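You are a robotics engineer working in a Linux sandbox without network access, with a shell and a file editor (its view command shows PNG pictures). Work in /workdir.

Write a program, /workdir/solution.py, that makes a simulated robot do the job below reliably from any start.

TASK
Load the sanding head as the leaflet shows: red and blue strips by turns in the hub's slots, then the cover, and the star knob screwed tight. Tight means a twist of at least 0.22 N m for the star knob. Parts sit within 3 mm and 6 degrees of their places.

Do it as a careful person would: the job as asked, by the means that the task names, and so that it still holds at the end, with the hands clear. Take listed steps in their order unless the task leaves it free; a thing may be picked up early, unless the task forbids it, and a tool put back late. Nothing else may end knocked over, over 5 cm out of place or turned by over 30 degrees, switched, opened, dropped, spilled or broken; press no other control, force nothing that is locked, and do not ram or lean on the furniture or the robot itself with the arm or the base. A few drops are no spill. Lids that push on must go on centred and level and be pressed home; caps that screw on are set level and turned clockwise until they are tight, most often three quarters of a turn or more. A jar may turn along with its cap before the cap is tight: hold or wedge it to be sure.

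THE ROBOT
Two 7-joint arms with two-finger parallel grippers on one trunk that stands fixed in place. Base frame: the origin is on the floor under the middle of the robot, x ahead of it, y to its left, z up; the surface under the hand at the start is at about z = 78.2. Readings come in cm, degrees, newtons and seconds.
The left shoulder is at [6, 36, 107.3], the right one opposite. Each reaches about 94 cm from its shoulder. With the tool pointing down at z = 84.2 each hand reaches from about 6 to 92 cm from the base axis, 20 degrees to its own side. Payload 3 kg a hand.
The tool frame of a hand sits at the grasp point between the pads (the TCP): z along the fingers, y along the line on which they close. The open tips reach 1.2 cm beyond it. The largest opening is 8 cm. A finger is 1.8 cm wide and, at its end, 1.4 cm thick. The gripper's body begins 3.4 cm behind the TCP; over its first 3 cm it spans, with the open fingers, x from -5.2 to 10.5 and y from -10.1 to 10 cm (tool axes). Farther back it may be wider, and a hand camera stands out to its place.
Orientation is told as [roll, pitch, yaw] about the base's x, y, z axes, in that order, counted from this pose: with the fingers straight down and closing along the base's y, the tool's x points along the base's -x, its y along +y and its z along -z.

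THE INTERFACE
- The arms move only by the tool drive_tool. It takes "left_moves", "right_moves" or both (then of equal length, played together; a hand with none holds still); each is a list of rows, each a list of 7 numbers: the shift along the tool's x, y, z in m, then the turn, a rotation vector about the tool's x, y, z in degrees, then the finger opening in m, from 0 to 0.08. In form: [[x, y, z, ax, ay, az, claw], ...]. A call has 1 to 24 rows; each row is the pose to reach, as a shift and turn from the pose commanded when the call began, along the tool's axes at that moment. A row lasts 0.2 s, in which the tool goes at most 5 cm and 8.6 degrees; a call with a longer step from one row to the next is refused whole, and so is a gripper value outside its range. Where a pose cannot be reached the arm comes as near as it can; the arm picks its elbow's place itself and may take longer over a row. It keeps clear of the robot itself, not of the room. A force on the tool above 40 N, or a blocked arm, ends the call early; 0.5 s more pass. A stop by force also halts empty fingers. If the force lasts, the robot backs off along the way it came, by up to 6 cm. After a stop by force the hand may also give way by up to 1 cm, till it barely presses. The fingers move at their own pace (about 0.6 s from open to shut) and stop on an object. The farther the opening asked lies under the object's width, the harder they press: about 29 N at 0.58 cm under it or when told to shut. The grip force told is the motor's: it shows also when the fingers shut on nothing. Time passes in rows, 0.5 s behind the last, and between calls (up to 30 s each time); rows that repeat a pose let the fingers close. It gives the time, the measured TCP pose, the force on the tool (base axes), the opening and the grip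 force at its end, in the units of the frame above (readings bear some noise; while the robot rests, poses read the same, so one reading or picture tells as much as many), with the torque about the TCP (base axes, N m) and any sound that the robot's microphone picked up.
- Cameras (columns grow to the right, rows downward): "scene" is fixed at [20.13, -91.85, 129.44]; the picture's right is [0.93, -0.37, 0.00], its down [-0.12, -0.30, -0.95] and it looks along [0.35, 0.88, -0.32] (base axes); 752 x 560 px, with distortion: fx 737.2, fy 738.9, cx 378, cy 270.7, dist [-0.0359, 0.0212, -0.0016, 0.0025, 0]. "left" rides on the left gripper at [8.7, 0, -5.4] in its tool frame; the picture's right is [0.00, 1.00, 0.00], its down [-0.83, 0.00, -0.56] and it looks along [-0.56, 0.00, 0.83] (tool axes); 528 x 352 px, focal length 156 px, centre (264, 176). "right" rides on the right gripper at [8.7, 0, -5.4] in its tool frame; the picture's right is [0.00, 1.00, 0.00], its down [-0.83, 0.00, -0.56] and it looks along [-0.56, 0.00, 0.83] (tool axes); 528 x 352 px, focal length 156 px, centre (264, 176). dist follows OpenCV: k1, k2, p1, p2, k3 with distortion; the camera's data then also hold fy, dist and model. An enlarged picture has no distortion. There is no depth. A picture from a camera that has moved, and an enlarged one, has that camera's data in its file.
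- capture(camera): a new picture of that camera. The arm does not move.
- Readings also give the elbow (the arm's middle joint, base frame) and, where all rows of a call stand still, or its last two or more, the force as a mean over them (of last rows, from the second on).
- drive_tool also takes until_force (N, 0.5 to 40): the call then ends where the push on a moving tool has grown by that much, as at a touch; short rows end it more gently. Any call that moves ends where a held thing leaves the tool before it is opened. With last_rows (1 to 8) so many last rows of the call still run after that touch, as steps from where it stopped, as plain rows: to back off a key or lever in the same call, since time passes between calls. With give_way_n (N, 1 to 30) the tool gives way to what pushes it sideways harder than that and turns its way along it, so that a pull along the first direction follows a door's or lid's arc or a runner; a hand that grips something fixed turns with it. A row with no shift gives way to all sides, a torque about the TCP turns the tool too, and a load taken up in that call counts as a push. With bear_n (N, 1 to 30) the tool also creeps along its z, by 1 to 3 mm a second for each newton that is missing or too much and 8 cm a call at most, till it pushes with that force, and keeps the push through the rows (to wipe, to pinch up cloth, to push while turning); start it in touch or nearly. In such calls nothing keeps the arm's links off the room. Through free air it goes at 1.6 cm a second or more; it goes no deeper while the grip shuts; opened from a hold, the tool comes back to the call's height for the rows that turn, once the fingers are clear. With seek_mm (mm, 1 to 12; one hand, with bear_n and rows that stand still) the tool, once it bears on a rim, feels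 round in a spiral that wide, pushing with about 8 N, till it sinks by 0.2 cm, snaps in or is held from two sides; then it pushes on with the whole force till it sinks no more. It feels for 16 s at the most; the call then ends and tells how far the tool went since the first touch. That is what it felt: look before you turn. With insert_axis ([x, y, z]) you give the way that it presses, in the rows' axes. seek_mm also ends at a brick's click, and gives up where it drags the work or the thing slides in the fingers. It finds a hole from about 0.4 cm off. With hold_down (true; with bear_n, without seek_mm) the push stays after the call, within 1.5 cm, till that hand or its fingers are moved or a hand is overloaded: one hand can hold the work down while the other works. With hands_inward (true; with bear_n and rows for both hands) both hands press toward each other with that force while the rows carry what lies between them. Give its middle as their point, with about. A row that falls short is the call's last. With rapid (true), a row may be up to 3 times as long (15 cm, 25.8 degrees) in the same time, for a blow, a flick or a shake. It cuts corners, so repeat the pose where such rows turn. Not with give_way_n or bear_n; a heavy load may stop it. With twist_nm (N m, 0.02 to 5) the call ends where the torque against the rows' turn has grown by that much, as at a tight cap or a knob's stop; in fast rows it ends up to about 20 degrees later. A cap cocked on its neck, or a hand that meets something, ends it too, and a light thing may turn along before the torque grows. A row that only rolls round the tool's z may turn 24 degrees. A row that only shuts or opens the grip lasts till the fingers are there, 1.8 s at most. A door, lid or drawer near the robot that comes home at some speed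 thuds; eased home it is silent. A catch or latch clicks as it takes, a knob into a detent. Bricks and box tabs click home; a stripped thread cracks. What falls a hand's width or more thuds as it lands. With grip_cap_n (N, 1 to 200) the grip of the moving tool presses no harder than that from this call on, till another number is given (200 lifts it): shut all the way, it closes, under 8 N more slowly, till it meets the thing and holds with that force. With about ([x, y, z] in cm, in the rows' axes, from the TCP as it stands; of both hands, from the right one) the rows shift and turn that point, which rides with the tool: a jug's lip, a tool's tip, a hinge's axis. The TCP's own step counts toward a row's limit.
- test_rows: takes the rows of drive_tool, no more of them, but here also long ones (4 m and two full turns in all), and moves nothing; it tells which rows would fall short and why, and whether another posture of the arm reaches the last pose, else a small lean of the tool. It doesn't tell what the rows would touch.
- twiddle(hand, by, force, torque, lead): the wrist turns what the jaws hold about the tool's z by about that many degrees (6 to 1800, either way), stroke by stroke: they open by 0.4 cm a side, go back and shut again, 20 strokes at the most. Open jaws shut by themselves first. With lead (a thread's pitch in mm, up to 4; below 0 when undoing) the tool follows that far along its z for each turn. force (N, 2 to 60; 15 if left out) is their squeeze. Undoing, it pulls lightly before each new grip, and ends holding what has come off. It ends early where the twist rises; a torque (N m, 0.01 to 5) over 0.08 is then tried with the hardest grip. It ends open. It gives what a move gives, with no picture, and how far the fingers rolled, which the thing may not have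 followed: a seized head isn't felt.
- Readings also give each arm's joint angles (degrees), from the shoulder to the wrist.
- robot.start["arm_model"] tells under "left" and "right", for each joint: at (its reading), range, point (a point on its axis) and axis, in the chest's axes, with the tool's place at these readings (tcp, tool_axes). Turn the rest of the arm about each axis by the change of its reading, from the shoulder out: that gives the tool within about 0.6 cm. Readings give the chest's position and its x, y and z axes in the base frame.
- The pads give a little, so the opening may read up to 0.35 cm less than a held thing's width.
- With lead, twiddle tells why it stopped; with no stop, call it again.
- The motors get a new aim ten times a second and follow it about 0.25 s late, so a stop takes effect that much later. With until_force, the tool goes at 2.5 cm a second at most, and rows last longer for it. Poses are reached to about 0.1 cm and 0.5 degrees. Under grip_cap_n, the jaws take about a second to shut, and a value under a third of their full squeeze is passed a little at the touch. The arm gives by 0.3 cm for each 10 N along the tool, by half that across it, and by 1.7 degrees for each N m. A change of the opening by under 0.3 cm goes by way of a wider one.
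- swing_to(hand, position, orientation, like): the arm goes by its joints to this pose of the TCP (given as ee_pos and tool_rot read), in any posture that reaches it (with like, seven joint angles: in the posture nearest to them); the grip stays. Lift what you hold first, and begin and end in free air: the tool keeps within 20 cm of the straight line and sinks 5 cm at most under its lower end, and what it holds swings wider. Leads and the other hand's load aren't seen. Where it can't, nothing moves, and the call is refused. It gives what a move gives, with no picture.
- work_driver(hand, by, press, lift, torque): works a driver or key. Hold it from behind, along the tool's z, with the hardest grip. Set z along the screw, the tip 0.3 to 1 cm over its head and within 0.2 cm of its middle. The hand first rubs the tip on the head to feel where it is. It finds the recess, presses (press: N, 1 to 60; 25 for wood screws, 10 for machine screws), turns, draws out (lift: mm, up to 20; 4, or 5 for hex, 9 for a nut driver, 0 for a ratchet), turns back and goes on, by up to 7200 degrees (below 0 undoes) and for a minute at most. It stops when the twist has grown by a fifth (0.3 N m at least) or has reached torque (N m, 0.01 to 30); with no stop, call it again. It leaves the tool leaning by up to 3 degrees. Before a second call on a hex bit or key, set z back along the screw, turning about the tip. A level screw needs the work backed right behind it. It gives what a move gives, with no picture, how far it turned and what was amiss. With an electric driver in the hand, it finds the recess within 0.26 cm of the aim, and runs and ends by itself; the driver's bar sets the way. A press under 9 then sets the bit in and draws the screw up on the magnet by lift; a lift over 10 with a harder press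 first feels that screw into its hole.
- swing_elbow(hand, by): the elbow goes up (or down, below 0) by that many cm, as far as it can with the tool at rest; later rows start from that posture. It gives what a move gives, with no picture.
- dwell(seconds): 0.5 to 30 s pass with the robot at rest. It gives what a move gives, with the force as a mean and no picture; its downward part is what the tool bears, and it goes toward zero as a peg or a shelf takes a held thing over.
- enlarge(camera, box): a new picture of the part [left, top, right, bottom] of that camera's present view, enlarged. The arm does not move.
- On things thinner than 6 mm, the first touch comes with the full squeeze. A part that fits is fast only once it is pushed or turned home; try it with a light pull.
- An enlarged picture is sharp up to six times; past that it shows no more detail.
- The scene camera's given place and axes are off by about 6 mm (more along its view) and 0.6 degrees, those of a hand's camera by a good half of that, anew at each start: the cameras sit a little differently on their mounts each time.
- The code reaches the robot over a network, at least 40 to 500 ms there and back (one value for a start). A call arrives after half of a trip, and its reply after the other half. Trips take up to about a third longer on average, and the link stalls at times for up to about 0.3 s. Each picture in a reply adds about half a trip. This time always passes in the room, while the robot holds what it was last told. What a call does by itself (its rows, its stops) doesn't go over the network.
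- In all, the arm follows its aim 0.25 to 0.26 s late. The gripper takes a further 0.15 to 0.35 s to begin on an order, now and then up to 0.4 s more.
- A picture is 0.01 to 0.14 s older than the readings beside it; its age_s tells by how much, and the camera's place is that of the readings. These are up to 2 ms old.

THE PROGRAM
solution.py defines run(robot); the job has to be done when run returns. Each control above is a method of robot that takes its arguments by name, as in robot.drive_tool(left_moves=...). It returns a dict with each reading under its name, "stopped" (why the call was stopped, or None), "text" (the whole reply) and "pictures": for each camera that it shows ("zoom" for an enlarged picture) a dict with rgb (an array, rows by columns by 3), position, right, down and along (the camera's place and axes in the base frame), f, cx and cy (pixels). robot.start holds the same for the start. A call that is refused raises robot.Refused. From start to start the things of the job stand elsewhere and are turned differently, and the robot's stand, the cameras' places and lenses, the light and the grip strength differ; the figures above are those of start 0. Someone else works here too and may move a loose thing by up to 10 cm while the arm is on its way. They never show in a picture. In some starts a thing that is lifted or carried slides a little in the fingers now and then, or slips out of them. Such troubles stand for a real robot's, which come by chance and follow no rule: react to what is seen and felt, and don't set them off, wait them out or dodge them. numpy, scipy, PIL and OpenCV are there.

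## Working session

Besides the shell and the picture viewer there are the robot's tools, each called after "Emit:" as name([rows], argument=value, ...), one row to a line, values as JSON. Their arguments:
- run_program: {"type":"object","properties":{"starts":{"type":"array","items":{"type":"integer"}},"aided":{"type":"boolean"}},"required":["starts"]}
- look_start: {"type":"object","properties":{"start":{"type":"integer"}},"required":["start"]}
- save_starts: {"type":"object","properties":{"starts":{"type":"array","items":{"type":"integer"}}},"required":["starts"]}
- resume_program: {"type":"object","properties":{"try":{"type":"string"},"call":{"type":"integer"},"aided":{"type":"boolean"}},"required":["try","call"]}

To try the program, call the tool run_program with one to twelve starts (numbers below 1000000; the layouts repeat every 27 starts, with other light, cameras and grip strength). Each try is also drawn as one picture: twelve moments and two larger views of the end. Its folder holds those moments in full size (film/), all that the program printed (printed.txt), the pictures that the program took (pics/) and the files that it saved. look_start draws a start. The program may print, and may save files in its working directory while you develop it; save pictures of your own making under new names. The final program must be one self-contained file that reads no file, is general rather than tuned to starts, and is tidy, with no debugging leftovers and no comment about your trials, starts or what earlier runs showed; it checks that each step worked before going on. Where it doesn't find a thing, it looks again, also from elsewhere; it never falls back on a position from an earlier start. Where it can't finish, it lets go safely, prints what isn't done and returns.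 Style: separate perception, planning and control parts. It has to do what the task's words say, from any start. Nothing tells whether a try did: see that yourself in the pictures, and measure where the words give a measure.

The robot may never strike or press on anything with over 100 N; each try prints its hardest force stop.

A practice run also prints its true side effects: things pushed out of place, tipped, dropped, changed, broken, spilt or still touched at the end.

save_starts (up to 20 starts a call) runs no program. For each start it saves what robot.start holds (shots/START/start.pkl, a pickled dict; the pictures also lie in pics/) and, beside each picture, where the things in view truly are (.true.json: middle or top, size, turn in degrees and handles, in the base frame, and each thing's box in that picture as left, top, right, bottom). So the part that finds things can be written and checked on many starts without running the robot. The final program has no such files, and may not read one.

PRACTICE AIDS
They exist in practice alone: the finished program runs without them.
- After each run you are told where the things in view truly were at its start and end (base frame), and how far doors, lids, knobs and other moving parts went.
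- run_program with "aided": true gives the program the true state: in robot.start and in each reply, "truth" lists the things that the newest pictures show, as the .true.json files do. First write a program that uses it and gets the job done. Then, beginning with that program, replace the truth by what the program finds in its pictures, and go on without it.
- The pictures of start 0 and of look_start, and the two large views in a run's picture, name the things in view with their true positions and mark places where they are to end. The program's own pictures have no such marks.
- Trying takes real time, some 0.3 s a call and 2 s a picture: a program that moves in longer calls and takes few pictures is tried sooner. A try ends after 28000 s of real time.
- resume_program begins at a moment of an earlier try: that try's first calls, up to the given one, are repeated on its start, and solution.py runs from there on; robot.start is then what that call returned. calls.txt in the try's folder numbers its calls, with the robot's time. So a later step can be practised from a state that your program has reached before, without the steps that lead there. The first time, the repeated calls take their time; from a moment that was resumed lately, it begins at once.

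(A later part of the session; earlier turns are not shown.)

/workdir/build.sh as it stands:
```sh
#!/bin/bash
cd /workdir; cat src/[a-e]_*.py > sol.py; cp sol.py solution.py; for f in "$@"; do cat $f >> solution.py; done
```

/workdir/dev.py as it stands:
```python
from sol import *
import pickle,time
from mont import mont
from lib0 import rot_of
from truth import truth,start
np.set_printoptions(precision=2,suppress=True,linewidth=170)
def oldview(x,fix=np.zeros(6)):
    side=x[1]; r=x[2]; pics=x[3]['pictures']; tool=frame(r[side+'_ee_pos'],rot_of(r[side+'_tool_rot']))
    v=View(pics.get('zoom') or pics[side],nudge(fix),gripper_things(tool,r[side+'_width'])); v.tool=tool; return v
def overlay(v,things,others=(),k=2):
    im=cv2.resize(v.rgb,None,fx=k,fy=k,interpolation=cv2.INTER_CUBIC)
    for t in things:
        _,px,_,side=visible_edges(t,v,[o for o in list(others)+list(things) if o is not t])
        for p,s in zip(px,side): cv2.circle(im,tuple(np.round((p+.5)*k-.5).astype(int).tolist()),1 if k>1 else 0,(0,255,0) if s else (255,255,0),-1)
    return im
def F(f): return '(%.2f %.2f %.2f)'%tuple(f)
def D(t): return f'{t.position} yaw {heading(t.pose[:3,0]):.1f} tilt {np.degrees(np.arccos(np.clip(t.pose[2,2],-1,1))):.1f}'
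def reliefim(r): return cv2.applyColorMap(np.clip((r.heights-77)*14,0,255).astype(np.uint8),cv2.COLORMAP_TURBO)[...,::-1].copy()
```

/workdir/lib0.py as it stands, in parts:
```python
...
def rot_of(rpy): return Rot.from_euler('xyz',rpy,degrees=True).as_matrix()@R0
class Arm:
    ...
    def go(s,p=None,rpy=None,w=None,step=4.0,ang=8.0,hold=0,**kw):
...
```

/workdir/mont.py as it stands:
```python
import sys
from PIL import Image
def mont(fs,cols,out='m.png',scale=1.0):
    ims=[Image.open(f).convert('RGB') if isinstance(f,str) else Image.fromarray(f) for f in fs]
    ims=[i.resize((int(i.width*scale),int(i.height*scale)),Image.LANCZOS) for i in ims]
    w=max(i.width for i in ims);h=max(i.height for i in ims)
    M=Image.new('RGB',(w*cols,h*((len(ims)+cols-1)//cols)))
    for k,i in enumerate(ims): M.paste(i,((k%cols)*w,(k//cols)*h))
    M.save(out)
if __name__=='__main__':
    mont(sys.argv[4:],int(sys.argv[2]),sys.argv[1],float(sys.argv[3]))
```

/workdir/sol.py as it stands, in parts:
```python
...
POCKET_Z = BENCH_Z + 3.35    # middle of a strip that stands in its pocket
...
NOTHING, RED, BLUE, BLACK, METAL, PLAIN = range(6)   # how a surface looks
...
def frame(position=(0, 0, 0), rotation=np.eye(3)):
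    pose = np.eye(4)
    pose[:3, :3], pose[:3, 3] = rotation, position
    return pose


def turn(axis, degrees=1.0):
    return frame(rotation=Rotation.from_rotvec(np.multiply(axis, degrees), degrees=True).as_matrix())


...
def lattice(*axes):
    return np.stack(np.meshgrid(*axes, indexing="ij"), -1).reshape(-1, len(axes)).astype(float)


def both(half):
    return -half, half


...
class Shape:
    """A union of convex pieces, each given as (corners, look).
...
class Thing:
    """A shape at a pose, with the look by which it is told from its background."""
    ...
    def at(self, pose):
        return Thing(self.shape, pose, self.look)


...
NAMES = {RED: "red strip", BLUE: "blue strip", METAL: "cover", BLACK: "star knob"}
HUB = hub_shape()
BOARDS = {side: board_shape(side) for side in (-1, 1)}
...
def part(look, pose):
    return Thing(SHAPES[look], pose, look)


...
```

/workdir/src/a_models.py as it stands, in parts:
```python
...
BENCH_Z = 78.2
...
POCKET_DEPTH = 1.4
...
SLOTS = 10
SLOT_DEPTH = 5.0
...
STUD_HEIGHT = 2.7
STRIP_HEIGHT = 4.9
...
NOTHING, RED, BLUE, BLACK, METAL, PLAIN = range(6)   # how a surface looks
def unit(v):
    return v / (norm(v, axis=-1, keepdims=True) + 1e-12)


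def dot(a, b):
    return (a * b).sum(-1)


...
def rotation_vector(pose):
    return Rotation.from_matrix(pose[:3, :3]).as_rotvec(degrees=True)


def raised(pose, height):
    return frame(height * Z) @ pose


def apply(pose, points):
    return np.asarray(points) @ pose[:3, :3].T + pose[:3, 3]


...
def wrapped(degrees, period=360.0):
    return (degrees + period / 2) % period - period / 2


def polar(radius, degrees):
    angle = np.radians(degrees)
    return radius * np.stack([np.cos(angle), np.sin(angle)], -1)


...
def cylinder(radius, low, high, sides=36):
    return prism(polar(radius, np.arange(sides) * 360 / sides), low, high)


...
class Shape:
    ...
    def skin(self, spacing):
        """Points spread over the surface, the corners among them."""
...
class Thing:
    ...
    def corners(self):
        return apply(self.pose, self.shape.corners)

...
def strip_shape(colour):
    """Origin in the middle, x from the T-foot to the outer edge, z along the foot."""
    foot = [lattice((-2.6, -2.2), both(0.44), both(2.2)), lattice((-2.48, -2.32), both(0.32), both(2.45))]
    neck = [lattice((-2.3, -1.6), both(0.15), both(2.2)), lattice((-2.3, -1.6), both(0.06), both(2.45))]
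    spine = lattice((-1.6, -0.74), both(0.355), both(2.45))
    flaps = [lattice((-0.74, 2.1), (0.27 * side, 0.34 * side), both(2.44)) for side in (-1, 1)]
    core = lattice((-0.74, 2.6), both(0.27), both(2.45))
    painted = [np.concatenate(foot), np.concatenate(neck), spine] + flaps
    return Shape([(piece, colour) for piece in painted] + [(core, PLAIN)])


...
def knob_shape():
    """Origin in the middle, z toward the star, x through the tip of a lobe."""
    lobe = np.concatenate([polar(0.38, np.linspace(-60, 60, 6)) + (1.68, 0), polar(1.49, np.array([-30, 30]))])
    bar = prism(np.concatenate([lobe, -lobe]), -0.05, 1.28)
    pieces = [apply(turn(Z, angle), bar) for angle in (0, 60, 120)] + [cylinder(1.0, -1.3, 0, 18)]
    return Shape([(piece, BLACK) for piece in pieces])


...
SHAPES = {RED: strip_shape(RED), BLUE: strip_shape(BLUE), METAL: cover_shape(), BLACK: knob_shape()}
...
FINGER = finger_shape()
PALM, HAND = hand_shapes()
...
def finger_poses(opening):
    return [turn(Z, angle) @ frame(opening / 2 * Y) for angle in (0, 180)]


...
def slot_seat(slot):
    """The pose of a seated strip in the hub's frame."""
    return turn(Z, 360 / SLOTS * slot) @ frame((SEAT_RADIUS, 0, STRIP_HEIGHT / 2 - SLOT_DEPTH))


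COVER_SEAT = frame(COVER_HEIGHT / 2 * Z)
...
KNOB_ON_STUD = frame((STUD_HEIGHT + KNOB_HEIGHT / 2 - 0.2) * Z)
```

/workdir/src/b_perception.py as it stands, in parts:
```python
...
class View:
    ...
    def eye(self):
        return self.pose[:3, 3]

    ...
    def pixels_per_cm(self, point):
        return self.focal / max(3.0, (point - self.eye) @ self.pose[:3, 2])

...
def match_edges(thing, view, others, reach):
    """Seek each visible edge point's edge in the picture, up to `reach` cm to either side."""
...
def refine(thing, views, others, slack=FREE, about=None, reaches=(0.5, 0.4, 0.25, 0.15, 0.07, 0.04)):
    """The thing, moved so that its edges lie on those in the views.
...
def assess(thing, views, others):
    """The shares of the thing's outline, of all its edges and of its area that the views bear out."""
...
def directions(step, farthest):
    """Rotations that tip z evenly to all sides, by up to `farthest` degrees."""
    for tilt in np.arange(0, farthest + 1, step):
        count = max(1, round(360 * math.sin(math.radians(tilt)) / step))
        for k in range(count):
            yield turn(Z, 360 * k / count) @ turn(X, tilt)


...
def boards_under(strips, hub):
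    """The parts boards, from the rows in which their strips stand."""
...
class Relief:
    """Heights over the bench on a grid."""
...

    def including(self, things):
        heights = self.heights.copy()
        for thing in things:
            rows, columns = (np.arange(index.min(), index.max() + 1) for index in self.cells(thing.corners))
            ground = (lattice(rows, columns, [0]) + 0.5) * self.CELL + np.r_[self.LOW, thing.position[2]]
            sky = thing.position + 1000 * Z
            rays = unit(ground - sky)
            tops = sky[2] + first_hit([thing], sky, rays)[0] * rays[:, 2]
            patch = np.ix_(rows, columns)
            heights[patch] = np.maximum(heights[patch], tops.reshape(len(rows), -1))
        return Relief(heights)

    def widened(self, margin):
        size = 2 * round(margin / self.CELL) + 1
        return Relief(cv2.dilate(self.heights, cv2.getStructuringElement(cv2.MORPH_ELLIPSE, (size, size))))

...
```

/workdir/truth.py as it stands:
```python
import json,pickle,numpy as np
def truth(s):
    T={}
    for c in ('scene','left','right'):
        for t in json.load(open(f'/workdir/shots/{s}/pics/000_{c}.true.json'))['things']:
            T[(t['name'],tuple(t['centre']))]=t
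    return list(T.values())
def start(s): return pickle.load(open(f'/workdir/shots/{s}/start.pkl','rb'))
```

View /workdir/m.png

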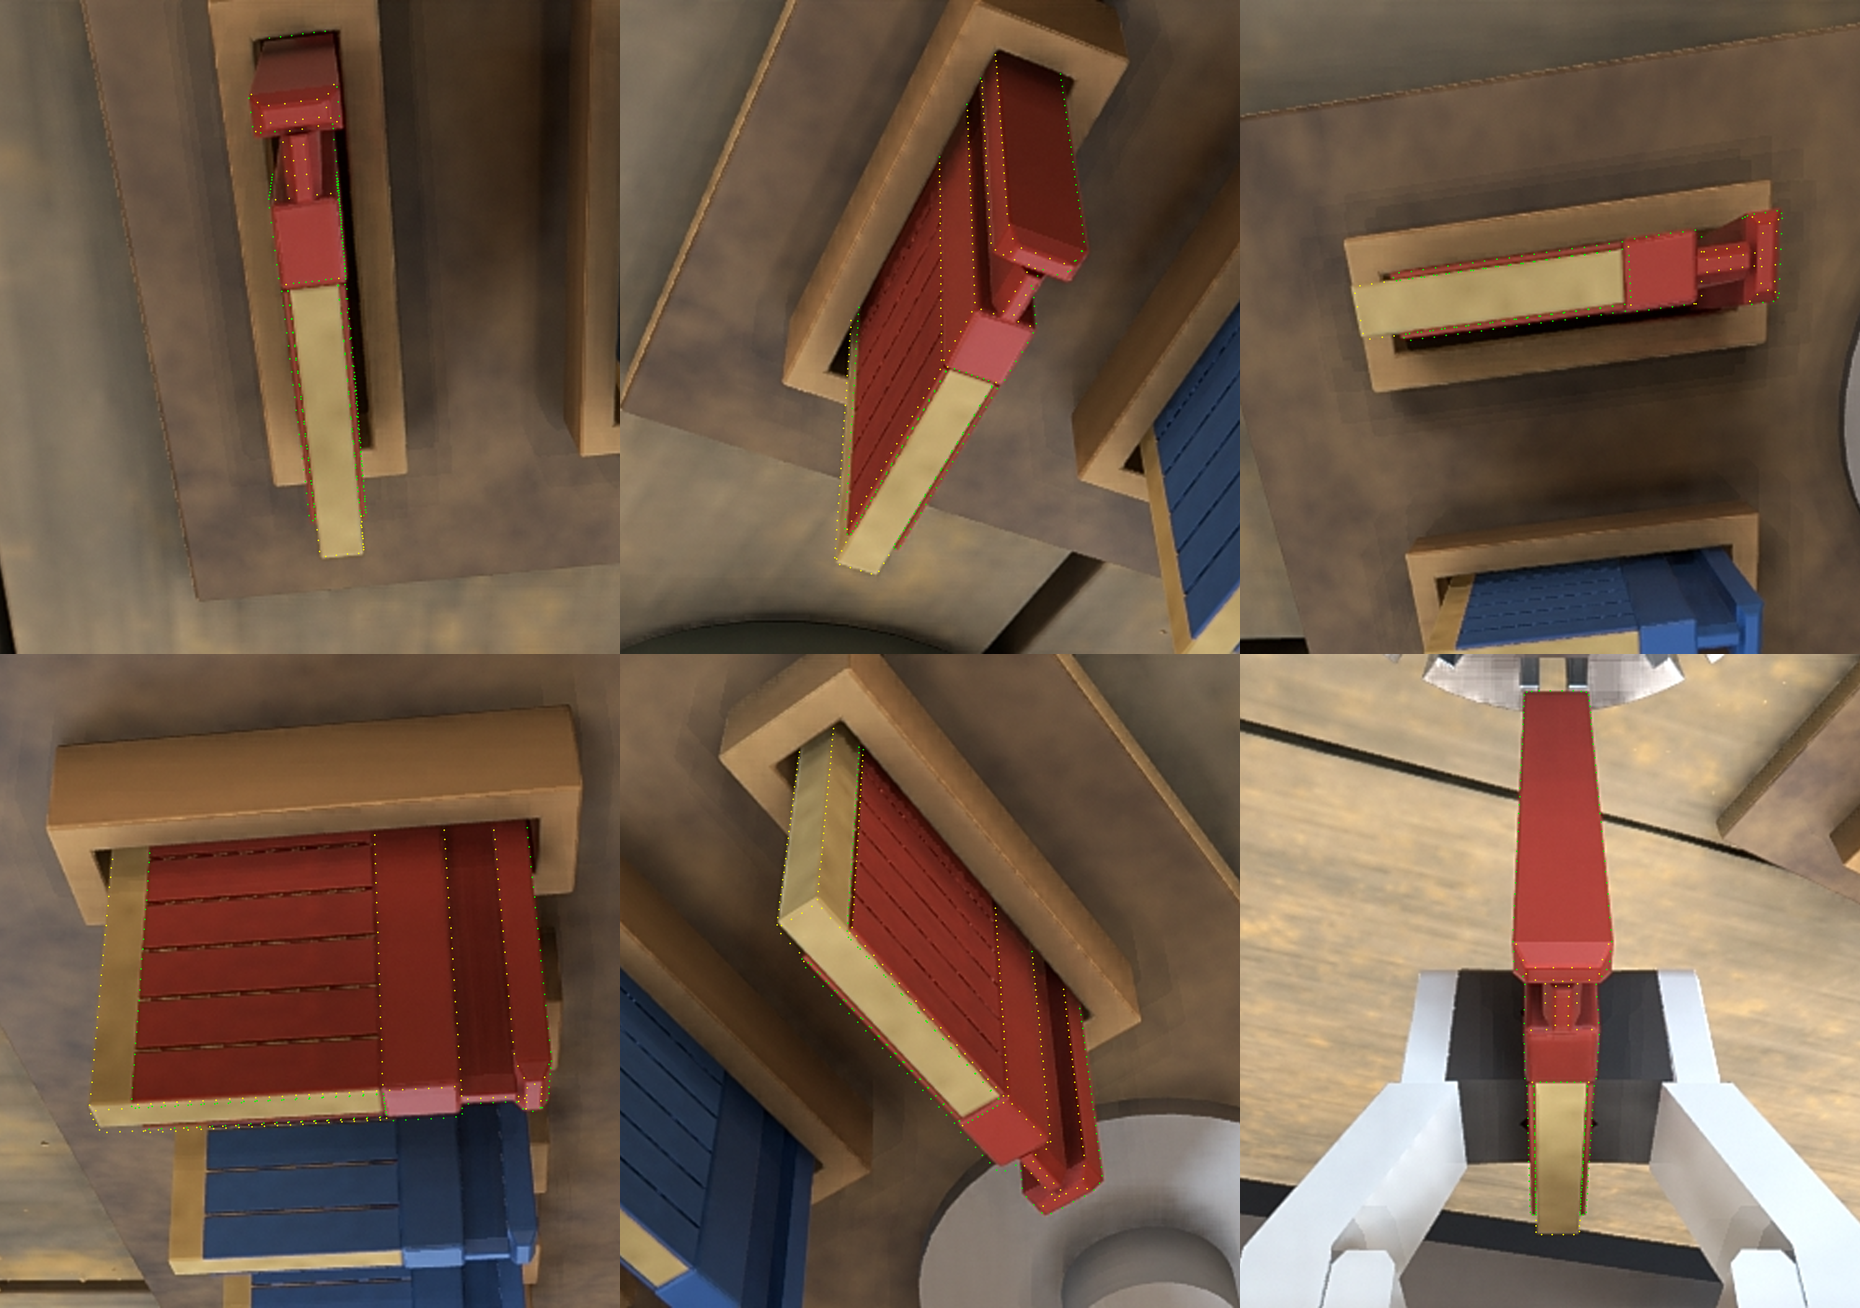

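```bash
cd /workdir; cat > tune.py <<'E'
from dev import *
o=pickle.load(open('runs/004_start2/out.pkl','rb')); fx=pickle.load(open('fix2b.pkl','rb'))
hub=Thing(HUB,frame((67.5,0,86.8))@turn(Z,-90),METAL)
st=[part(RED if 'red' in t['name'] else BLUE,frame(t['centre'][:2]+[POCKET_Z])@turn(Z,t['yaw'])) for t in truth(2) if 'strip' in t['name']]
def strip(colour,p):
    fw,fx1,ch,sx0,sx1,sw,fe,ft,fh,ce,cw,chh=p
    foot = [lattice((-2.6, fx1), both(fw), both(ch)), lattice((-2.48, fx1-.12), both(fw-.12), both(2.45))]
    neck = [lattice((-2.3, sx0), both(0.15), both(ch)), lattice((-2.3, sx0), both(0.06), both(2.45))]
    spine = lattice((sx0, sx1), both(sw), both(2.45))
    flaps = [lattice((sx1, fe), (cw * side, ft * side), both(fh)) for side in (-1, 1)]
    core = lattice((sx1, ce), both(cw), both(chh))
    painted = [np.concatenate(foot), np.concatenate(neck), spine] + flaps
    return Shape([(piece, colour) for piece in painted] + [(core, PLAIN)])
data=[]
for side,tag,look,c in (('left','strip',RED,[62,15.3,82]),('right','strip',BLUE,[58.6,-15.3,82])):
    V=[oldview(x,fx[side]) for x in o if x[0]==tag and x[1]==side]
    g=[q for q in st if norm(q.position-c)<2][0]
    B=[Thing(BOARDS[1],g.pose)]
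    a=refine(g,V,B,(1,1,.001,.01,.01,10)); data+=[(v,a,B) for v in V]
def cost(p):
    S={c:strip(c,p) for c in (RED,BLUE)}; c=[]
    for v,a,B in data:
        t=refine(Thing(S[a.look],a.pose,a.look),[v],B,(1,1,.1,.01,.01,1),reaches=(0.08,0.05))
        m=match_edges(t,v,B,0.1); e=np.where(m.found,np.minimum(np.abs(m.offsets)/v.pixels_per_cm(t.position),.06),.06); c+=list(e)+list(e[m.outline])
    return np.mean(c)
p=np.array([.44,-2.2,2.2,-1.6,-.74,.355,2.1,.34,2.44,2.6,.27,2.45]); b=cost(p); print(b)
for s in (.03,.015):
    for i in range(len(p)):
        for d in (s,-s):
            for _ in range(4):
                q=p.copy(); q[i]+=d
                if q[7]<q[10]+.015: break
                c=cost(q)
                if c<b: p,b=q,c
                else: break
    print(p.round(3).tolist(),b)
S={c:strip(c,p) for c in (RED,BLUE)}
for v,a,B in data: u=refine(Thing(S[a.look],a.pose,a.look),[v],B); w=refine(a,[v],B); print(D(u),F(assess(u,[v],B)),'  old',D(w),F(assess(w,[v],B)))
E
time python3 tune.py
```

```text
0.01878735938440623
[0.47, -2.2, 2.2, -1.6, -0.68, 0.355, 2.1, 0.34, 2.44, 2.63, 0.27, 2.42] 0.017093303604936785
[0.47, -2.185, 2.23, -1.585, -0.695, 0.34, 2.115, 0.34, 2.44, 2.63, 0.27, 2.435] 0.015494245255777245
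[62.06 15.29 81.48] yaw -83.6 tilt 2.2 (0.89 0.89 0.85)   old [62.07 15.28 81.49] yaw -83.7 tilt 2.5 (0.90 0.83 0.85)
[62.12 15.08 81.29] yaw -83.9 tilt 0.7 (0.98 0.94 0.97)   old [61.98 15.3  81.5 ] yaw -83.4 tilt 1.1 (0.96 0.91 0.97)
[61.96 15.3  81.43] yaw -83.6 tilt 0.8 (0.82 0.79 0.94)   old [61.83 15.42 81.5 ] yaw -83.8 tilt 5.6 (0.82 0.81 0.94)
[61.97 15.31 81.47] yaw -83.6 tilt 1.1 (0.89 0.92 0.96)   old [61.92 15.3  81.48] yaw -83.9 tilt 1.5 (0.85 0.91 0.96)
[62.02 15.43 81.35] yaw -83.3 tilt 1.0 (0.99 0.90 0.96)   old [61.98 15.35 81.43] yaw -83.1 tilt 1.1 (0.96 0.90 0.99)
[ 58.61 -15.28  81.6 ] yaw -101.0 tilt 0.5 (0.96 0.90 0.91)   old [ 58.61 -15.37  81.76] yaw -101.1 tilt 0.8 (0.95 0.90 0.90)
[ 58.64 -15.08  81.5 ] yaw -100.9 tilt 1.0 (0.99 0.88 0.85)   old [ 58.6  -15.15  81.55] yaw -100.7 tilt 1.1 (0.98 0.87 0.86)
[ 58.54 -15.31  81.59] yaw -100.9 tilt 1.3 (0.95 0.89 0.87)   old [ 58.59 -15.19  81.7 ] yaw -101.1 tilt 5.0 (0.93 0.88 0.89)
[ 58.61 -15.25  81.61] yaw -101.1 tilt 0.4 (1.00 1.00 0.93)   old [ 58.52 -15.26  81.62] yaw -101.5 tilt 1.3 (0.95 0.95 0.90)
[ 58.71 -15.34  81.52] yaw -101.2 tilt 0.3 (0.98 0.94 0.91)   old [ 58.63 -15.22  81.66] yaw -100.6 tilt 1.3 (0.97 0.92 0.91)
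real	0m13.369s
user	0m13.274s
sys	0m0.125s
```

```bash
cd /workdir; python3 - <<'E'
import re
s=open('src/a_models.py').read()
s=s.replace("foot = [lattice((-2.6, -2.2), both(0.44), both(2.2)), lattice((-2.48, -2.32), both(0.32), both(2.45))]","foot = [lattice((-2.6, -2.2), both(0.45), both(2.2)), lattice((-2.48, -2.32), both(0.33), both(2.45))]")
s=s.replace("spine = lattice((-1.6, -0.74), both(0.355), both(2.45))","spine = lattice((-1.6, -0.7), both(0.35), both(2.45))")
s=s.replace("flaps = [lattice((-0.74, 2.1), (0.27 * side, 0.34 * side), both(2.44)) for side in (-1, 1)]","flaps = [lattice((-0.7, 2.1), (0.27 * side, 0.335 * side), both(2.43)) for side in (-1, 1)]")
s=s.replace("core = lattice((-0.74, 2.6), both(0.27), both(2.45))","core = lattice((-0.7, 2.6), both(0.27), both(2.445))")
s=s.replace("""polar(0.38, np.linspace(-60, 60, 6)) + (1.68, 0), polar(1.49,""","""polar(0.48, np.linspace(-56, 56, 6)) + (1.61, 0), polar(1.53,""").replace("-0.05, 1.28)","0.15, 1.29)").replace("cylinder(1.0, -1.3, 0, 18)","cylinder(0.97, -1.3, 0.2, 18)")
s=s.replace('''def apply(pose, points):''','''def lifted_to(pose, height):
    return raised(pose, height - pose[2, 3])


def gap(a, b):
    """The distance and the angle between two poses."""
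    return norm(a[:3, 3] - b[:3, 3]), norm(rotation_vector(inv(a) @ b))


def apply(pose, points):''')
open('src/a_models.py','w').write(s)
E
cat > src/c_planning.py <<'E'


# =============================================================================
# Planning: what is known of the bench, and which hand moves which part how
# =============================================================================

# ---- What the arms reach -----------------------------------------------------

SIDES = ("left", "right")
SIGN = {"left": 1, "right": -1}
SHOULDERS = {side: np.array([6.0, 36.0 * SIGN[side], 107.3]) for side in SIDES}
UPPER_ARM, FOREARM, WRIST_OFFSET, HAND_LENGTH = 32.66, 39.28, 8.8, 20.7
FOREARM_CRANK = math.radians(12.1)
ROLL_MIDDLE, ROLL_LIMIT = 45.0, 150.0
DOWN = turn(Y, 180)          # the tool with its fingers down and its camera toward the robot

Posture = namedtuple("Posture", "wrist outward spare bend")


def posture(side, positions, axes):
    """How the arm stands, elbow up, with the TCP at these positions and the fingers along these axes."""
    forearm = flange = positions - HAND_LENGTH * axes - SHOULDERS[side]
    for _ in range(3):
        outward = unit(forearm - dot(forearm, axes)[..., None] * axes)
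        outward *= np.sign(dot(outward, flange))[..., None]
        wrist = flange - WRIST_OFFSET * outward
        span = norm(wrist, axis=-1)
        cosine = np.clip((FOREARM ** 2 + span ** 2 - UPPER_ARM ** 2) / (2 * FOREARM * span), -1, 1)
        dip = (np.arccos(cosine) - np.arcsin(wrist[..., 2] / span) + FOREARM_CRANK)[..., None]
        forearm = unit(wrist * (1, 1, 0)) * np.cos(dip) - Z * np.sin(dip)
    bend = np.degrees(np.arctan2(dot(forearm, outward), dot(forearm, axes)))
    return Posture(wrist + SHOULDERS[side], outward, UPPER_ARM + FOREARM - span, bend)


def posture_at(side, tools):
    return posture(side, tools[..., :3, 3], tools[..., :3, 2])


def roll_of(side, tools):
    """How far the last joint is turned from the middle of its range; clockwise from above is positive."""
    outward = posture_at(side, tools).outward
    angle = np.degrees(np.arctan2(dot(outward, tools[..., :3, 1]), -dot(outward, tools[..., :3, 0])))
    return wrapped(angle - ROLL_MIDDLE * SIGN[side])


def within_reach(side, position, axis, roll):
    """The tool at a position with this roll, its fingers leaning outward from `axis` if the reach needs that."""
    outward = unit((position - SHOULDERS[side]) * (1, 1, 0))
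    axes = unit(axis + np.linspace(0, 0.9, 91)[:, None] * outward)
    postures = posture(side, position, axes)
    least = np.argmax(postures.spare >= min(1.0, postures.spare.max()))
    x, z = -postures.outward[least], axes[least]
    return frame(position, np.column_stack([x, np.cross(z, x), z])) @ turn(Z, roll + ROLL_MIDDLE * SIGN[side])


def nearer_side(position):
    return min(SIDES, key=lambda side: norm(position - SHOULDERS[side]))


# ---- What is in the way ------------------------------------------------------

FINGER_SKIN, HAND_SKIN = FINGER.skin(0.3), HAND.skin(1.0)
WRIST_SKIN = np.array([-6.5 * tip[:3, 2] for tip in directions(12, 90)])
PART_SKINS = {look: shape.skin(1.0) for look, shape in SHAPES.items()}


def finger_points(tool, opening):
    return np.concatenate([apply(tool @ pose, FINGER_SKIN) for pose in finger_poses(opening)])


def body_points(tool, wrist):
    return np.concatenate([apply(tool, HAND_SKIN), wrist + WRIST_SKIN])


class Obstacles:
    """A relief with three margins: for fingers at work, for the hand at work, and for travel."""

    def __init__(self, relief):
        self.tight, self.near, self.wide = (relief.widened(margin) for margin in (0.2, 0.6, 1.6))

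    def lift_to_travel(self, side, tool, opening, load=None):
        """How far the hand and its load have to rise to be well clear."""
        points = [finger_points(tool, opening), body_points(tool, posture_at(side, tool).wrist)]
        if load:
            points.append(apply(tool @ load.pose, PART_SKINS[load.look]))
        return max(0.0, self.wide.overlap(np.concatenate(points)) + 1.0)


def route(side, start, goal, opening, load, obstacles):
    """Tool poses that lead up, across and down to the goal, with the last joint within its range."""
    ends = np.array([np.r_[pose[:2, 3], pose[:3, 2], roll_of(side, pose)] for pose in (start, goal)])
    count = 2 + int(max(norm(ends[1, :2] - ends[0, :2]) / 3, abs(ends[1, 5] - ends[0, 5]) / 6))
    level = max(start[2, 3], goal[2, 3])
    for _ in range(4):
        across = [within_reach(side, np.r_[step[:2], level], unit(step[2:5]), step[5])
                  for step in np.linspace(*ends, count)]
        lift = max(obstacles.lift_to_travel(side, pose, opening, load) for pose in across)
        if lift < 0.1:
            break
        level += lift
    return across[:1] + across + across[-1:] + [goal]


def parking_pose(side):
    return frame((40, 44 * SIGN[side], BENCH_Z + 26)) @ DOWN


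def viewpoints(side, target, obstacles):
    """Three tool poses from which the hand's camera sees a point closely, from different sides."""
    poses = []
    for roll in (-110, 0, 110):
        position = target + 7 * Z
        for _ in range(3):
            pose = within_reach(side, position, -Z, roll)
            position = position + obstacles.lift_to_travel(side, pose, 8.0) * Z
        poses.append(pose)
    return poses


def survey_poses(side, middle):
    """Six tool poses from which the hand's camera sees its half of the bench round a point."""
    near = [(-10, y, 21, 0) for y in (32, 20, 8)]
    far = [(3, y, 23, -15) for y in (8, 20, 32)]
    poses = [frame((middle[0] + x, middle[1] + y * SIGN[side], BENCH_Z + z)) @ turn(Y, pitch) @ DOWN
             for x, y, z, pitch in far + near]
    return [within_reach(side, pose[:3, 3], pose[:3, 2], roll_of(side, pose)) for pose in poses]


# ---- What is known of the bench ----------------------------------------------

# A seat or place: `depth` is how far the part sinks into it, `leeway` how far short it may be let go.
Seat = namedtuple("Seat", "look pose depth leeway")
Place = namedtuple("Place", "poses depth leeway seat", defaults=(0.0, 0.0, None))

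SEATS = [Seat(BLUE if slot % 2 else RED, slot_seat(slot), SLOT_DEPTH, 3.0) for slot in range(SLOTS)]
SEATS += [Seat(METAL, COVER_SEAT, STUD_HEIGHT, 0.0), Seat(BLACK, KNOB_ON_STUD, 0.2, 0.0)]
COVER, KNOB = SLOTS, SLOTS + 1


def spins(step):
    return np.array([turn(Z, angle) for angle in range(0, 360, step)])


STRIP_FLIPS = np.array([np.eye(4), turn(X, 180)])
SYMMETRIES = {RED: STRIP_FLIPS, BLUE: STRIP_FLIPS, METAL: spins(15), BLACK: spins(60)}
RESTING_TILTS = {RED: (90,), BLUE: (90,), METAL: (0,), BLACK: (0, 59)}


def in_pocket(thing):
    return thing.look in (RED, BLUE) and abs(thing.pose[2, 2]) > 0.97 and abs(thing.position[2] - POCKET_Z) < 0.4


class Bench:
    """The hub, the boards, the loose and the fitted parts, and the heights of all else."""

    def __init__(self):
        self.hub = None
        self.boards, self.loose, self.pockets = [], [], []
        self.fitted = {}             # seat number: pose in the hub's frame
        self.clutter = Relief()

    def fitted_part(self, seat):
        return part(SEATS[seat].look, self.hub.pose @ self.fitted[seat])

    def things(self, but=None):
        """All known things, save the one that stands where `but` does."""
        things = [self.hub] + self.boards + self.loose + [self.fitted_part(seat) for seat in self.fitted]
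        return [thing for thing in things
                if thing and not (but and thing.shape is but.shape and norm(thing.position - but.position) < 0.1)]

    def obstacles(self, but=None):
        return Obstacles(self.clutter.widened(0.6).including(self.things(but)))

    def open_seats(self, look):
        return [number for number, seat in enumerate(SEATS) if seat.look == look and number not in self.fitted]

    def loose_parts(self, look):
        return [thing for thing in self.loose if thing.look == look]

    def missing(self, look):
        return len(self.open_seats(look)) > len(self.loose_parts(look))

    def seat_place(self, number):
        seat = SEATS[number]
        poses = self.hub.pose @ seat.pose @ spins(360 if number < SLOTS else 15)
        return Place(poses, seat.depth, seat.leeway, number)

    def stopovers(self, look, obstacles):
        """Free places where a part can be set down, to be taken up by another grasp or the other hand."""
        places = []
        if look in (RED, BLUE):
            places += [Place(pose[None], POCKET_DEPTH) for pose in self.pockets
                       if all(norm(thing.position - pose[:3, 3]) > 4.2 for thing in self.loose)]
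        for spot in lattice([self.hub.position[0] - 20], [-8, 0, 8], [BENCH_Z]):
            if obstacles.wide.overlap(spot + lattice(range(-3, 4), range(-3, 4), [0.1])) < 0:
                for tilt in RESTING_TILTS[look]:
                    height = -part(look, turn(X, tilt)).corners[:, 2].min()
                    places.append(Place(frame(spot + height * Z) @ spins(30) @ turn(X, tilt)))
        return places


# ---- Which hand takes which part, how, and where to --------------------------

Grasp = namedtuple("Grasp", "tool width opening cost")      # the tool's pose is in the part's frame
Move = namedtuple("Move", "side thing start grasp place goal lift")

HANDLING_COST = 6.0


def tip_depth(lean):
    """How far the lowest corner of a leaning finger lies under the TCP."""
    return 1.17 * math.cos(math.radians(lean)) + 0.88 * abs(math.sin(math.radians(lean)))


def strip_grasps():
    for flip in (0, 180):
        for lean, (x, z, cost) in itertools.product(range(-40, 41, 5), ((0.4, 1.6, 0.0), (1.3, 1.9, 0.7))):
            yield Grasp(frame((x, 0, z)) @ turn(Y, lean) @ turn(Z, flip) @ DOWN, 0.65, 1.7, cost)
        by_ends = turn(Z, flip + 90) @ DOWN
        for lean in range(-60, 61, 5):
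            yield Grasp(frame(2.05 * Z) @ turn(X, lean) @ by_ends, 5.15, 6.1, 3.0)
        for face, lean in itertools.product((-90, 90), range(0, 56, 5)):     # for a strip that lies flat
            tool = turn(X, -lean * np.sign(face)) @ by_ends
            corner = apply(tool, lattice(both(0.88), [0], [1.17]))
            lowest = corner[corner[:, 2] < corner[:, 2].min() + 0.01].mean(0)
            yield Grasp(frame(1.7 * Z) @ turn(X, face) @ frame(-0.25 * Z - lowest) @ tool, 5.15, 6.1, 4.0)


def cover_grasps():
    for lean in range(-35, 36, 5):
        yield Grasp(frame((tip_depth(lean) - 0.27) * Z) @ turn(Y, lean) @ DOWN, 2.75, 4.2, 0.0)


def knob_grasps():
    for lean, (spin, width, cost) in itertools.product(range(-90, 91, 5), ((0, 3.5, 0.0), (30, 4.0, 1.0))):
        yield Grasp(frame(0.7 * Z) @ turn(Z, spin) @ turn(Y, lean) @ frame(0.2 * Z) @ DOWN, width, 5.4, cost)


GRASPS = {RED: list(strip_grasps()), BLUE: list(strip_grasps()), METAL: list(cover_grasps()), BLACK: list(knob_grasps())}


def screws(grasp):
    """Whether a grasp of the knob lies along its axis and on its flats."""
    return grasp.tool[2, 2] < -0.999 and grasp.cost == 0


def pose_costs(side, tools, openings, rise, leeway, obstacles):
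    """How awkward each tool pose is, and by how much the hand has to stay above it."""
    low, high = posture_at(side, tools), posture_at(side, raised(tools, rise))
    spare, roll = np.minimum(low.spare, high.spare), np.abs(roll_of(side, tools))
    lean = np.degrees(np.arccos(np.clip(-tools[..., 2, 2], -1, 1)))
    costs = np.minimum(lean ** 2 / 400, lean / 15) + 2 * np.maximum(1.5 - spare, 0) + (roll / 140) ** 8
    costs[(lean > 70) | (spare < 0.1) | (roll > ROLL_LIMIT) | (low.bend < 12)] = np.inf
    lifts = np.zeros(costs.shape)
    for index in map(tuple, np.argwhere(np.isfinite(costs))):
        body = body_points(tools[index], low.wrist[index])
        lift = max(obstacles.tight.overlap(finger_points(tools[index], openings[index[-1]])),
                   obstacles.near.overlap(body) + 0.5)
        lifts[index] = lift + 0.2 if lift > 0 else 0.0
        crowded = np.clip(obstacles.wide.overlap(body) + 1.0 - lifts[index], 0, 2)
        costs[index] += np.inf if lifts[index] > leeway else crowded + 1.5 * (lift > 0)
    return costs, lifts


class Access:
    """For each hand and grasp: the cheapest of a place's poses, its cost and the lift that it needs."""

    def __init__(self, look, place, obstacles):
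        grasps = GRASPS[look]
        tools = place.poses[:, None] @ np.array([grasp.tool for grasp in grasps])
        openings = [grasp.opening for grasp in grasps]
        rise = place.depth + (1.0 if place.seat == KNOB else 3.5)
        costs, lifts = np.stack([pose_costs(side, tools, openings, rise, place.leeway, obstacles) for side in SIDES], 1)
        if place.seat == KNOB:
            costs[..., [not screws(grasp) for grasp in grasps]] = np.inf
        self.place, self.costs, self.choice = place, costs.min(1), costs.argmin(1)
        self.lifts = np.take_along_axis(lifts, self.choice[:, None], 1)[:, 0]

    def pose(self, way):
        return self.place.poses[self.choice[way]]


def next_move(bench, look, surcharge):
    """The first move of the cheapest way to bring the loose parts of one look to their seats, or None.

    `surcharge` holds, for each hand and grasp, a cost for having failed before.
    """
    grasps, things, obstacles = GRASPS[look], bench.loose_parts(look), bench.obstacles()
    fixed = HANDLING_COST + surcharge + [grasp.cost for grasp in grasps]
    starts = [Access(look, Place(thing.pose @ SYMMETRIES[look], POCKET_DEPTH), bench.obstacles(but=thing))
              for thing in things]
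    seats = [Access(look, bench.seat_place(number), obstacles) for number in bench.open_seats(look)]
    if not starts:
        return None

    def hops(sources, targets):
        return np.array([[(a.costs + b.costs + fixed).min() for b in targets] for a in sources])

    targets, onward = seats, np.where(np.eye(len(seats)), 0, np.inf)
    if hops(starts, seats).max() > 2 * HANDLING_COST:
        stopovers = [Access(look, place, obstacles) for place in bench.stopovers(look, obstacles)]
        targets, onward = seats + stopovers, np.where(np.eye(len(seats) + len(stopovers), len(seats)), 0, np.inf)
        for _ in range(3 if stopovers else 0):
            onward[len(seats):] = (hops(stopovers, targets)[:, :, None] + onward).min(1)
    totals = hops(starts, targets)[:, :, None] + onward          # by part, first target and seat
    pairs = zip(*linear_sum_assignment(np.minimum(totals.min(1), 1e6)))
    first, seat = min(pairs, key=lambda pair: totals[pair[0], :, pair[1]].min())
    if not np.isfinite(totals[first, :, seat].min()):
        return None
    start, target = starts[first], targets[totals[first, :, seat].argmin()]
    way = np.unravel_index((start.costs + target.costs + fixed).argmin(), fixed.shape)
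    return Move(SIDES[way[0]], things[first], start.pose(way), grasps[way[1]],
                target.place, target.pose(way), target.lifts[way])


def pressing_pose(strip, obstacles, favoured):
    """The hand and the tool pose with which a shut finger rests on a seated strip, close to its foot."""
    attitudes = np.array([turn(Z, yaw) @ turn(Y, lean) @ DOWN for yaw in range(0, 360, 15) for lean in range(-30, 31, 10)])
    tips = np.array([[-0.88 * np.sign(attitude[2, 0].round(3)), 0.7, 1.17] for attitude in attitudes])
    tools = strip.pose @ frame((0.3, 0, STRIP_HEIGHT / 2)) @ attitudes @ np.array([frame(-tip) for tip in tips])
    askew = 3 * np.abs(attitudes[:, 0, 1])
    costs = np.array([pose_costs(side, tools, np.zeros(len(tools)), 4.0, 0.45, obstacles)[0] + askew + (side != favoured)
                      for side in SIDES])
    side, index = np.unravel_index(costs.argmin(), costs.shape)
    return (SIDES[side], tools[index]) if np.isfinite(costs.min()) else None
E
python3 - <<'E'
s=open('/workdir/src/b_perception.py').read()
if not s.startswith('\n'): s='\n\n'+s
s=s.replace('''    def including(self, things):''','''    def overlap(self, points):
        """How deep the deepest of these points lies under the surface."""
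        return float((self.height(points) - points[:, 2]).max())

    def including(self, things):''')
open('/workdir/src/b_perception.py','w').write(s)
E
./build.sh; cat > t4.py <<'E'
from dev import *
for f in ('runs/004_start2','runs/006_start3'):
  for x in pickle.load(open(f+'/out.pkl','rb'))[1::2]:
    side,r=x[1],x[2]
    if side=='scene': continue
    T=frame(r[side+'_ee_pos'],rot_of(r[side+'_tool_rot'])); q=r[side+'_joint angles']; p=posture_at(side,T); ro=roll_of(side,T)
    print(side,T[:3,3],'roll %.0f true %.0f bend %.0f true %.0f spare %.1f q4 %.0f'%(ro,-SIGN[side]*(q[6]+45),p.bend,q[5],p.spare,q[3]),np.round(gap(T,within_reach(side,T[:3,3],T[:3,2],ro)),2))
E
python3 t4.py
```

```text
right [71.54  0.13 95.72] roll 74 true 78 bend 66 true 66 spare 5.3 q4 71 [0. 0.]
right [71.55 -4.01 98.01] roll 55 true 63 bend 54 true 51 spare 9.7 q4 88 [0. 0.]
right [67.4   4.12 95.72] roll -11 true -2 bend 63 true 65 spare 6.8 q4 77 [0. 0.]
right [67.89  0.03 99.42] roll -108 true -97 bend 99 true 100 spare 1.0 q4 45 [0. 0.]
right [ 57.18 -17.83  90.82] roll 5 true 12 bend 39 true 40 spare 26.2 q4 128 [0. 0.]
right [ 54.99 -15.27  90.1 ] roll 91 true 115 bend 7 true 9 spare 34.3 q4 141 [0. 0.]
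right [ 65.78 -29.11  91.26] roll 111 true 111 bend 44 true 44 spare 20.4 q4 116 [0. 0.]
right [ 58.38 -24.1   88.11] roll 8 true 108 bend -13 true -10 spare 31.7 q4 142 [0. 0.]
left [71.5   0.09 95.75] roll -74 true -77 bend 66 true 66 spare 5.4 q4 72 [0. 0.]
left [71.47  4.19 97.84] roll -55 true -62 bend 53 true 51 spare 9.9 q4 88 [0. 0.]
left [67.55 -4.   95.77] roll 12 true 3 bend 63 true 65 spare 6.7 q4 76 [0. 0.]
left [67.74  0.15 99.33] roll 108 true 97 bend 97 true 98 spare 1.4 q4 49 [0. 0.]
left [60.44 17.88 90.96] roll -3 true -11 bend 41 true 42 spare 23.2 q4 122 [0. 0.]
left [58.13 15.31 90.24] roll -88 true -105 bend 8 true 9 spare 31.6 q4 137 [0. 0.]
left [66.03 29.09 90.78] roll -112 true -110 bend 44 true 44 spare 20.1 q4 115 [0. 0.]
left [58.72 24.18 87.6 ] roll -11 true -95 bend -13 true -10 spare 31.8 q4 143 [0. 0.]
left [ 50.03  30.   108.07] roll 79 true 82 bend 79 true 81 spare 30.7 q4 137 [0. 0.]
left [ 50.02  30.   108.07] roll 79 true 82 bend 79 true 81 spare 30.7 q4 137 [0. 0.]
left [ 64.9   10.11 110.  ] roll -77 true -88 bend 44 true 48 spare 18.6 q4 110 [0. 0.]
right [77.46 -0.03 95.83] roll -28 true -23 bend 81 true 83 spare 0.2 q4 34 [0.   2.29]
right [67.48 -7.97 98.99] roll 70 true 76 bend 60 true 60 spare 11.8 q4 94 [0. 0.]
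right [ 67.45 -31.98  99.11] roll 49 true 52 bend 54 true 54 spare 17.7 q4 109 [0. 0.]
right [ 80.42 -20.01 101.11] roll 60 true 66 bend 48 true 49 spare 8.5 q4 83 [0. 0.]
left [74.63  0.01 97.52] roll -88 true -91 bend 36 true 37 spare 9.8 q4 87 [0. 0.]
left [70.63  1.19 95.5 ] roll 113 true 94 bend 44 true 52 spare 10.9 q4 89 [0. 0.]
left [67.46 20.09 99.05] roll -60 true -65 bend 56 true 56 spare 15.8 q4 104 [0. 0.]
left [ 80.53  32.12 101.14] roll -49 true -55 bend 46 true 46 spare 10.1 q4 88 [0. 0.]
left [ 80.46   7.97 101.1 ] roll -70 true -76 bend 55 true 56 spare 4.9 q4 69 [0. 0.]
```

```bash
cd /workdir; sed -i 's/(low.bend < 12)/(low.bend < 20)/' src/c_planning.py; ./build.sh; cat > t5.py <<'E'
from dev import *
import sys
def bench_of(s):
    T=truth(s); b=Bench()
    st=[part(RED if 'red' in t['name'] else BLUE,frame(t['centre'][:2]+[POCKET_Z])@turn(Z,t['yaw'])) for t in T if 'strip' in t['name']]
    h=[t['centre'] for t in T if t['name']=='slotted hub']
    m=np.mean([a.position for a in st],0); c=h[0][:2] if h else (round((m[0]-2.5)/5)*5+2.5,round(m[1]/5)*5)
    b.hub=Thing(HUB,frame((*c,86.8))@turn(Z,-90),METAL); b.boards=boards_under(st,b.hub); b.loose=st
    for t in T:
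        if 'cover' in t['name']: b.loose.append(part(METAL,frame(t['centre'])))
        if 'knob' in t['name']: b.loose.append(part(BLACK,frame(t['centre'])@turn(Z,t['yaw'])@turn(X,t['tilt'])))
    return b
def M(m):
    g=m.grasp; t0=m.start@g.tool; t1=m.goal@inv(inv(g.tool))
    ln=lambda t:np.degrees(np.arccos(-t[2,2].clip(-1,1)))
    return f"{m.side[0]} w{g.width:.1f} c{g.cost} ({m.thing.position[0]:.0f},{m.thing.position[1]:.0f})->{m.place.seat if m.place.seat is not None else m.goal[:3,3].round(1)} lean {ln(t0):.0f}/{ln(t1):.0f} lift {m.lift:.1f} sp {posture_at(m.side,t0).spare:.1f}/{posture_at(m.side,t1).spare:.1f}"
if __name__=='__main__':
  for s in map(int,sys.argv[1:]):
    b=bench_of(s); t=time.time(); print('start',s,b.hub.position)
    for look in (RED,BLUE,METAL,BLACK):
        for _ in range(12):
            if not b.open_seats(look): break
            m=next_move(b,look,np.zeros((2,len(GRASPS[look]))))
            if m is None: print('   NONE',look); break
            print('  ',NAMES[look][:4],M(m)); b.loose.remove(m.thing)
            if in_pocket(m.thing): b.pockets.append(m.thing.pose)
            if m.place.seat is None: b.loose.append(m.thing.at(m.goal))
            else: b.fitted[m.place.seat]=SEATS[m.place.seat].pose
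    print('  time',time.time()-t)
E
python3 t5.py 2 16 3 17 14
```

```text
start 2 [67.5  0.  86.8]
   red  l w0.7 c0.0 (63,-16)->0 lean 0/0 lift 0.0 sp 3.1/6.4
   red  l w0.7 c0.0 (76,17)->2 lean 0/0 lift 0.0 sp 8.2/3.9
   red  r w0.7 c0.0 (68,-17)->8 lean 0/0 lift 0.0 sp 16.4/15.0
   red  l w0.7 c0.0 (62,15)->4 lean 0/0 lift 0.0 sp 20.7/8.7
   red  r w0.7 c0.0 (72,-18)->6 lean 0/0 lift 0.0 sp 12.3/9.8
   blue l w0.7 c0.0 (66,16)->1 lean 0/0 lift 0.0 sp 16.7/4.2
   blue l w0.7 c0.0 (80,17)->9 lean 0/0 lift 0.0 sp 3.9/9.8
   blue l w0.7 c0.0 (71,16)->3 lean 0/0 lift 0.0 sp 12.5/5.6
   blue r w0.7 c0.0 (77,-19)->7 lean 0/0 lift 0.0 sp 8.2/13.1
   blue r w0.7 c0.0 (59,-15)->5 lean 15/15 lift 0.0 sp 26.0/3.1
   cove l w2.8 c0.0 (63,24)->10 lean 0/0 lift 0.0 sp 22.1/9.4
   star r w3.5 c0.0 (63,-24)->11 lean 0/0 lift 0.0 sp 22.5/9.3
  time 5.35484504699707
start 16 [ 77.5 -10.   86.8]
   red  r w0.7 c0.0 (70,7)->0 lean 0/0 lift 0.0 sp 3.3/6.4
   red  r w0.7 c0.0 (72,-25)->6 lean 0/0 lift 0.0 sp 14.2/6.0
   red  r w0.7 c0.0 (76,-25)->2 lean 5/5 lift 0.0 sp 9.3/1.5
   red  r w0.7 c0.0 (81,-25)->4 lean 5/5 lift 0.0 sp 4.8/1.3
   red  r w5.2 c4.0 (84,6)->[70.5  7.1 81.6] lean 40/40 lift 0.0 sp 1.2/11.0
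   red  r w0.7 c0.0 (70,7)->8 lean 0/0 lift 0.0 sp 3.3/10.4
   blue r w0.7 c0.7 (75,7)->1 lean 5/5 lift 0.0 sp 1.0/1.9
   blue l w0.7 c0.7 (80,7)->7 lean 0/0 lift 0.0 sp 0.9/2.1
   blue r w0.7 c0.0 (85,-26)->5 lean 5/5 lift 0.0 sp 0.9/1.8
   blue r w0.7 c0.7 (67,-25)->3 lean 10/10 lift 0.0 sp 17.9/1.5
   blue l w5.2 c3.0 (89,6)->9 lean 30/30 lift 2.3 sp 0.7/4.6
   cove l w2.8 c0.0 (83,16)->10 lean 20/20 lift 0.0 sp 6.4/2.1
   star r w3.5 c0.0 (69,-40)->11 lean 0/0 lift 0.0 sp 17.8/4.5
  time 10.384695768356323
start 3 [77.5  0.  86.8]
   red  r w0.7 c0.0 (79,-16)->0 lean 0/0 lift 0.0 sp 5.2/3.1
   red  r w0.7 c0.0 (74,-16)->8 lean 0/0 lift 0.0 sp 9.5/6.3
   red  r w0.7 c0.0 (84,-16)->6 lean 5/5 lift 0.0 sp 1.4/1.5
   red  l w0.7 c0.0 (83,17)->2 lean 20/20 lift 0.0 sp 3.4/1.3
   red  l w0.7 c0.0 (69,15)->4 lean 15/15 lift 0.0 sp 15.8/0.6
   blue r w0.7 c0.0 (70,-15)->9 lean 0/0 lift 0.0 sp 13.8/5.7
   blue l w0.7 c0.0 (74,16)->5 lean 15/15 lift 0.0 sp 7.7/4.9
   blue l w0.7 c0.0 (78,16)->3 lean 20/20 lift 0.4 sp 7.6/1.2
   blue l w5.2 c3.0 (87,17)->7 lean 15/15 lift 2.1 sp 1.9/6.5
   blue r w5.2 c3.0 (88,-17)->1 lean 20/20 lift 2.1 sp 2.3/5.9
   cove l w2.8 c0.0 (73,25)->10 lean 5/5 lift 0.0 sp 14.0/2.2
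   star r w3.5 c0.0 (72,-29)->11 lean 0/0 lift 0.0 sp 14.6/0.5
  time 9.521535873413086
start 17 [72.5 -5.  86.8]
   red  r w0.7 c0.0 (72,-21)->0 lean 0/0 lift 0.0 sp 13.2/9.6
   red  r w0.7 c0.0 (64,10)->8 lean 0/0 lift 0.0 sp 6.9/13.0
   red  r w0.7 c0.0 (67,-22)->2 lean 0/0 lift 0.0 sp 17.7/3.1
   red  l w0.7 c0.0 (78,10)->4 lean 0/0 lift 0.0 sp 4.3/2.0
   red  r w0.7 c0.0 (76,-20)->6 lean 0/0 lift 0.0 sp 8.6/8.2
   blue l w0.7 c0.0 (73,10)->9 lean 0/0 lift 0.0 sp 8.6/2.8
   blue r w0.7 c0.0 (68,10)->1 lean 0/0 lift 0.0 sp 3.3/6.1
   blue r w0.7 c0.0 (81,-19)->7 lean 0/0 lift 0.0 sp 4.0/11.4
   blue r w0.7 c0.0 (63,-23)->5 lean 5/5 lift 0.0 sp 22.4/3.9
   blue l w0.7 c0.0 (82,10)->3 lean 15/15 lift 0.0 sp 1.2/2.2
   cove l w2.8 c0.0 (70,21)->10 lean 0/0 lift 0.0 sp 14.7/2.6
   NONE 3
  time 5.915644645690918
start 14 [72.5 10.  86.8]
   red  r w0.7 c0.0 (79,-6)->0 lean 0/0 lift 0.0 sp 1.6/3.0
   red  l w0.7 c0.0 (67,26)->2 lean 0/0 lift 0.0 sp 18.7/3.6
   red  r w0.7 c0.0 (74,-6)->8 lean 0/0 lift 0.0 sp 5.8/5.3
   red  l w0.7 c0.0 (70,-6)->4 lean 0/0 lift 0.0 sp 4.2/7.7
   red  l w0.7 c0.0 (81,26)->6 lean 0/0 lift 0.0 sp 5.1/14.1
   blue l w0.7 c0.0 (72,26)->3 lean 0/0 lift 0.0 sp 14.2/4.8
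   blue r w0.7 c0.0 (65,-6)->7 lean 0/0 lift 0.0 sp 14.1/3.2
   blue l w0.7 c0.0 (76,26)->5 lean 0/0 lift 0.0 sp 9.6/11.2
   blue l w0.7 c0.0 (85,26)->9 lean 5/5 lift 0.0 sp 0.7/10.2
   blue r w5.2 c3.0 (84,-6)->1 lean 15/15 lift 2.4 sp 1.7/4.5
   cove l w2.8 c0.0 (79,36)->10 lean 0/0 lift 0.0 sp 7.4/9.3
   star r w3.5 c0.0 (82,-25)->[52.5  0.  79.5] lean 0/0 lift 0.0 sp 3.9/21.6
   star l w3.5 c0.0 (52,0)->11 lean 0/0 lift 0.0 sp 21.6/9.1
  time 8.242549180984497
```

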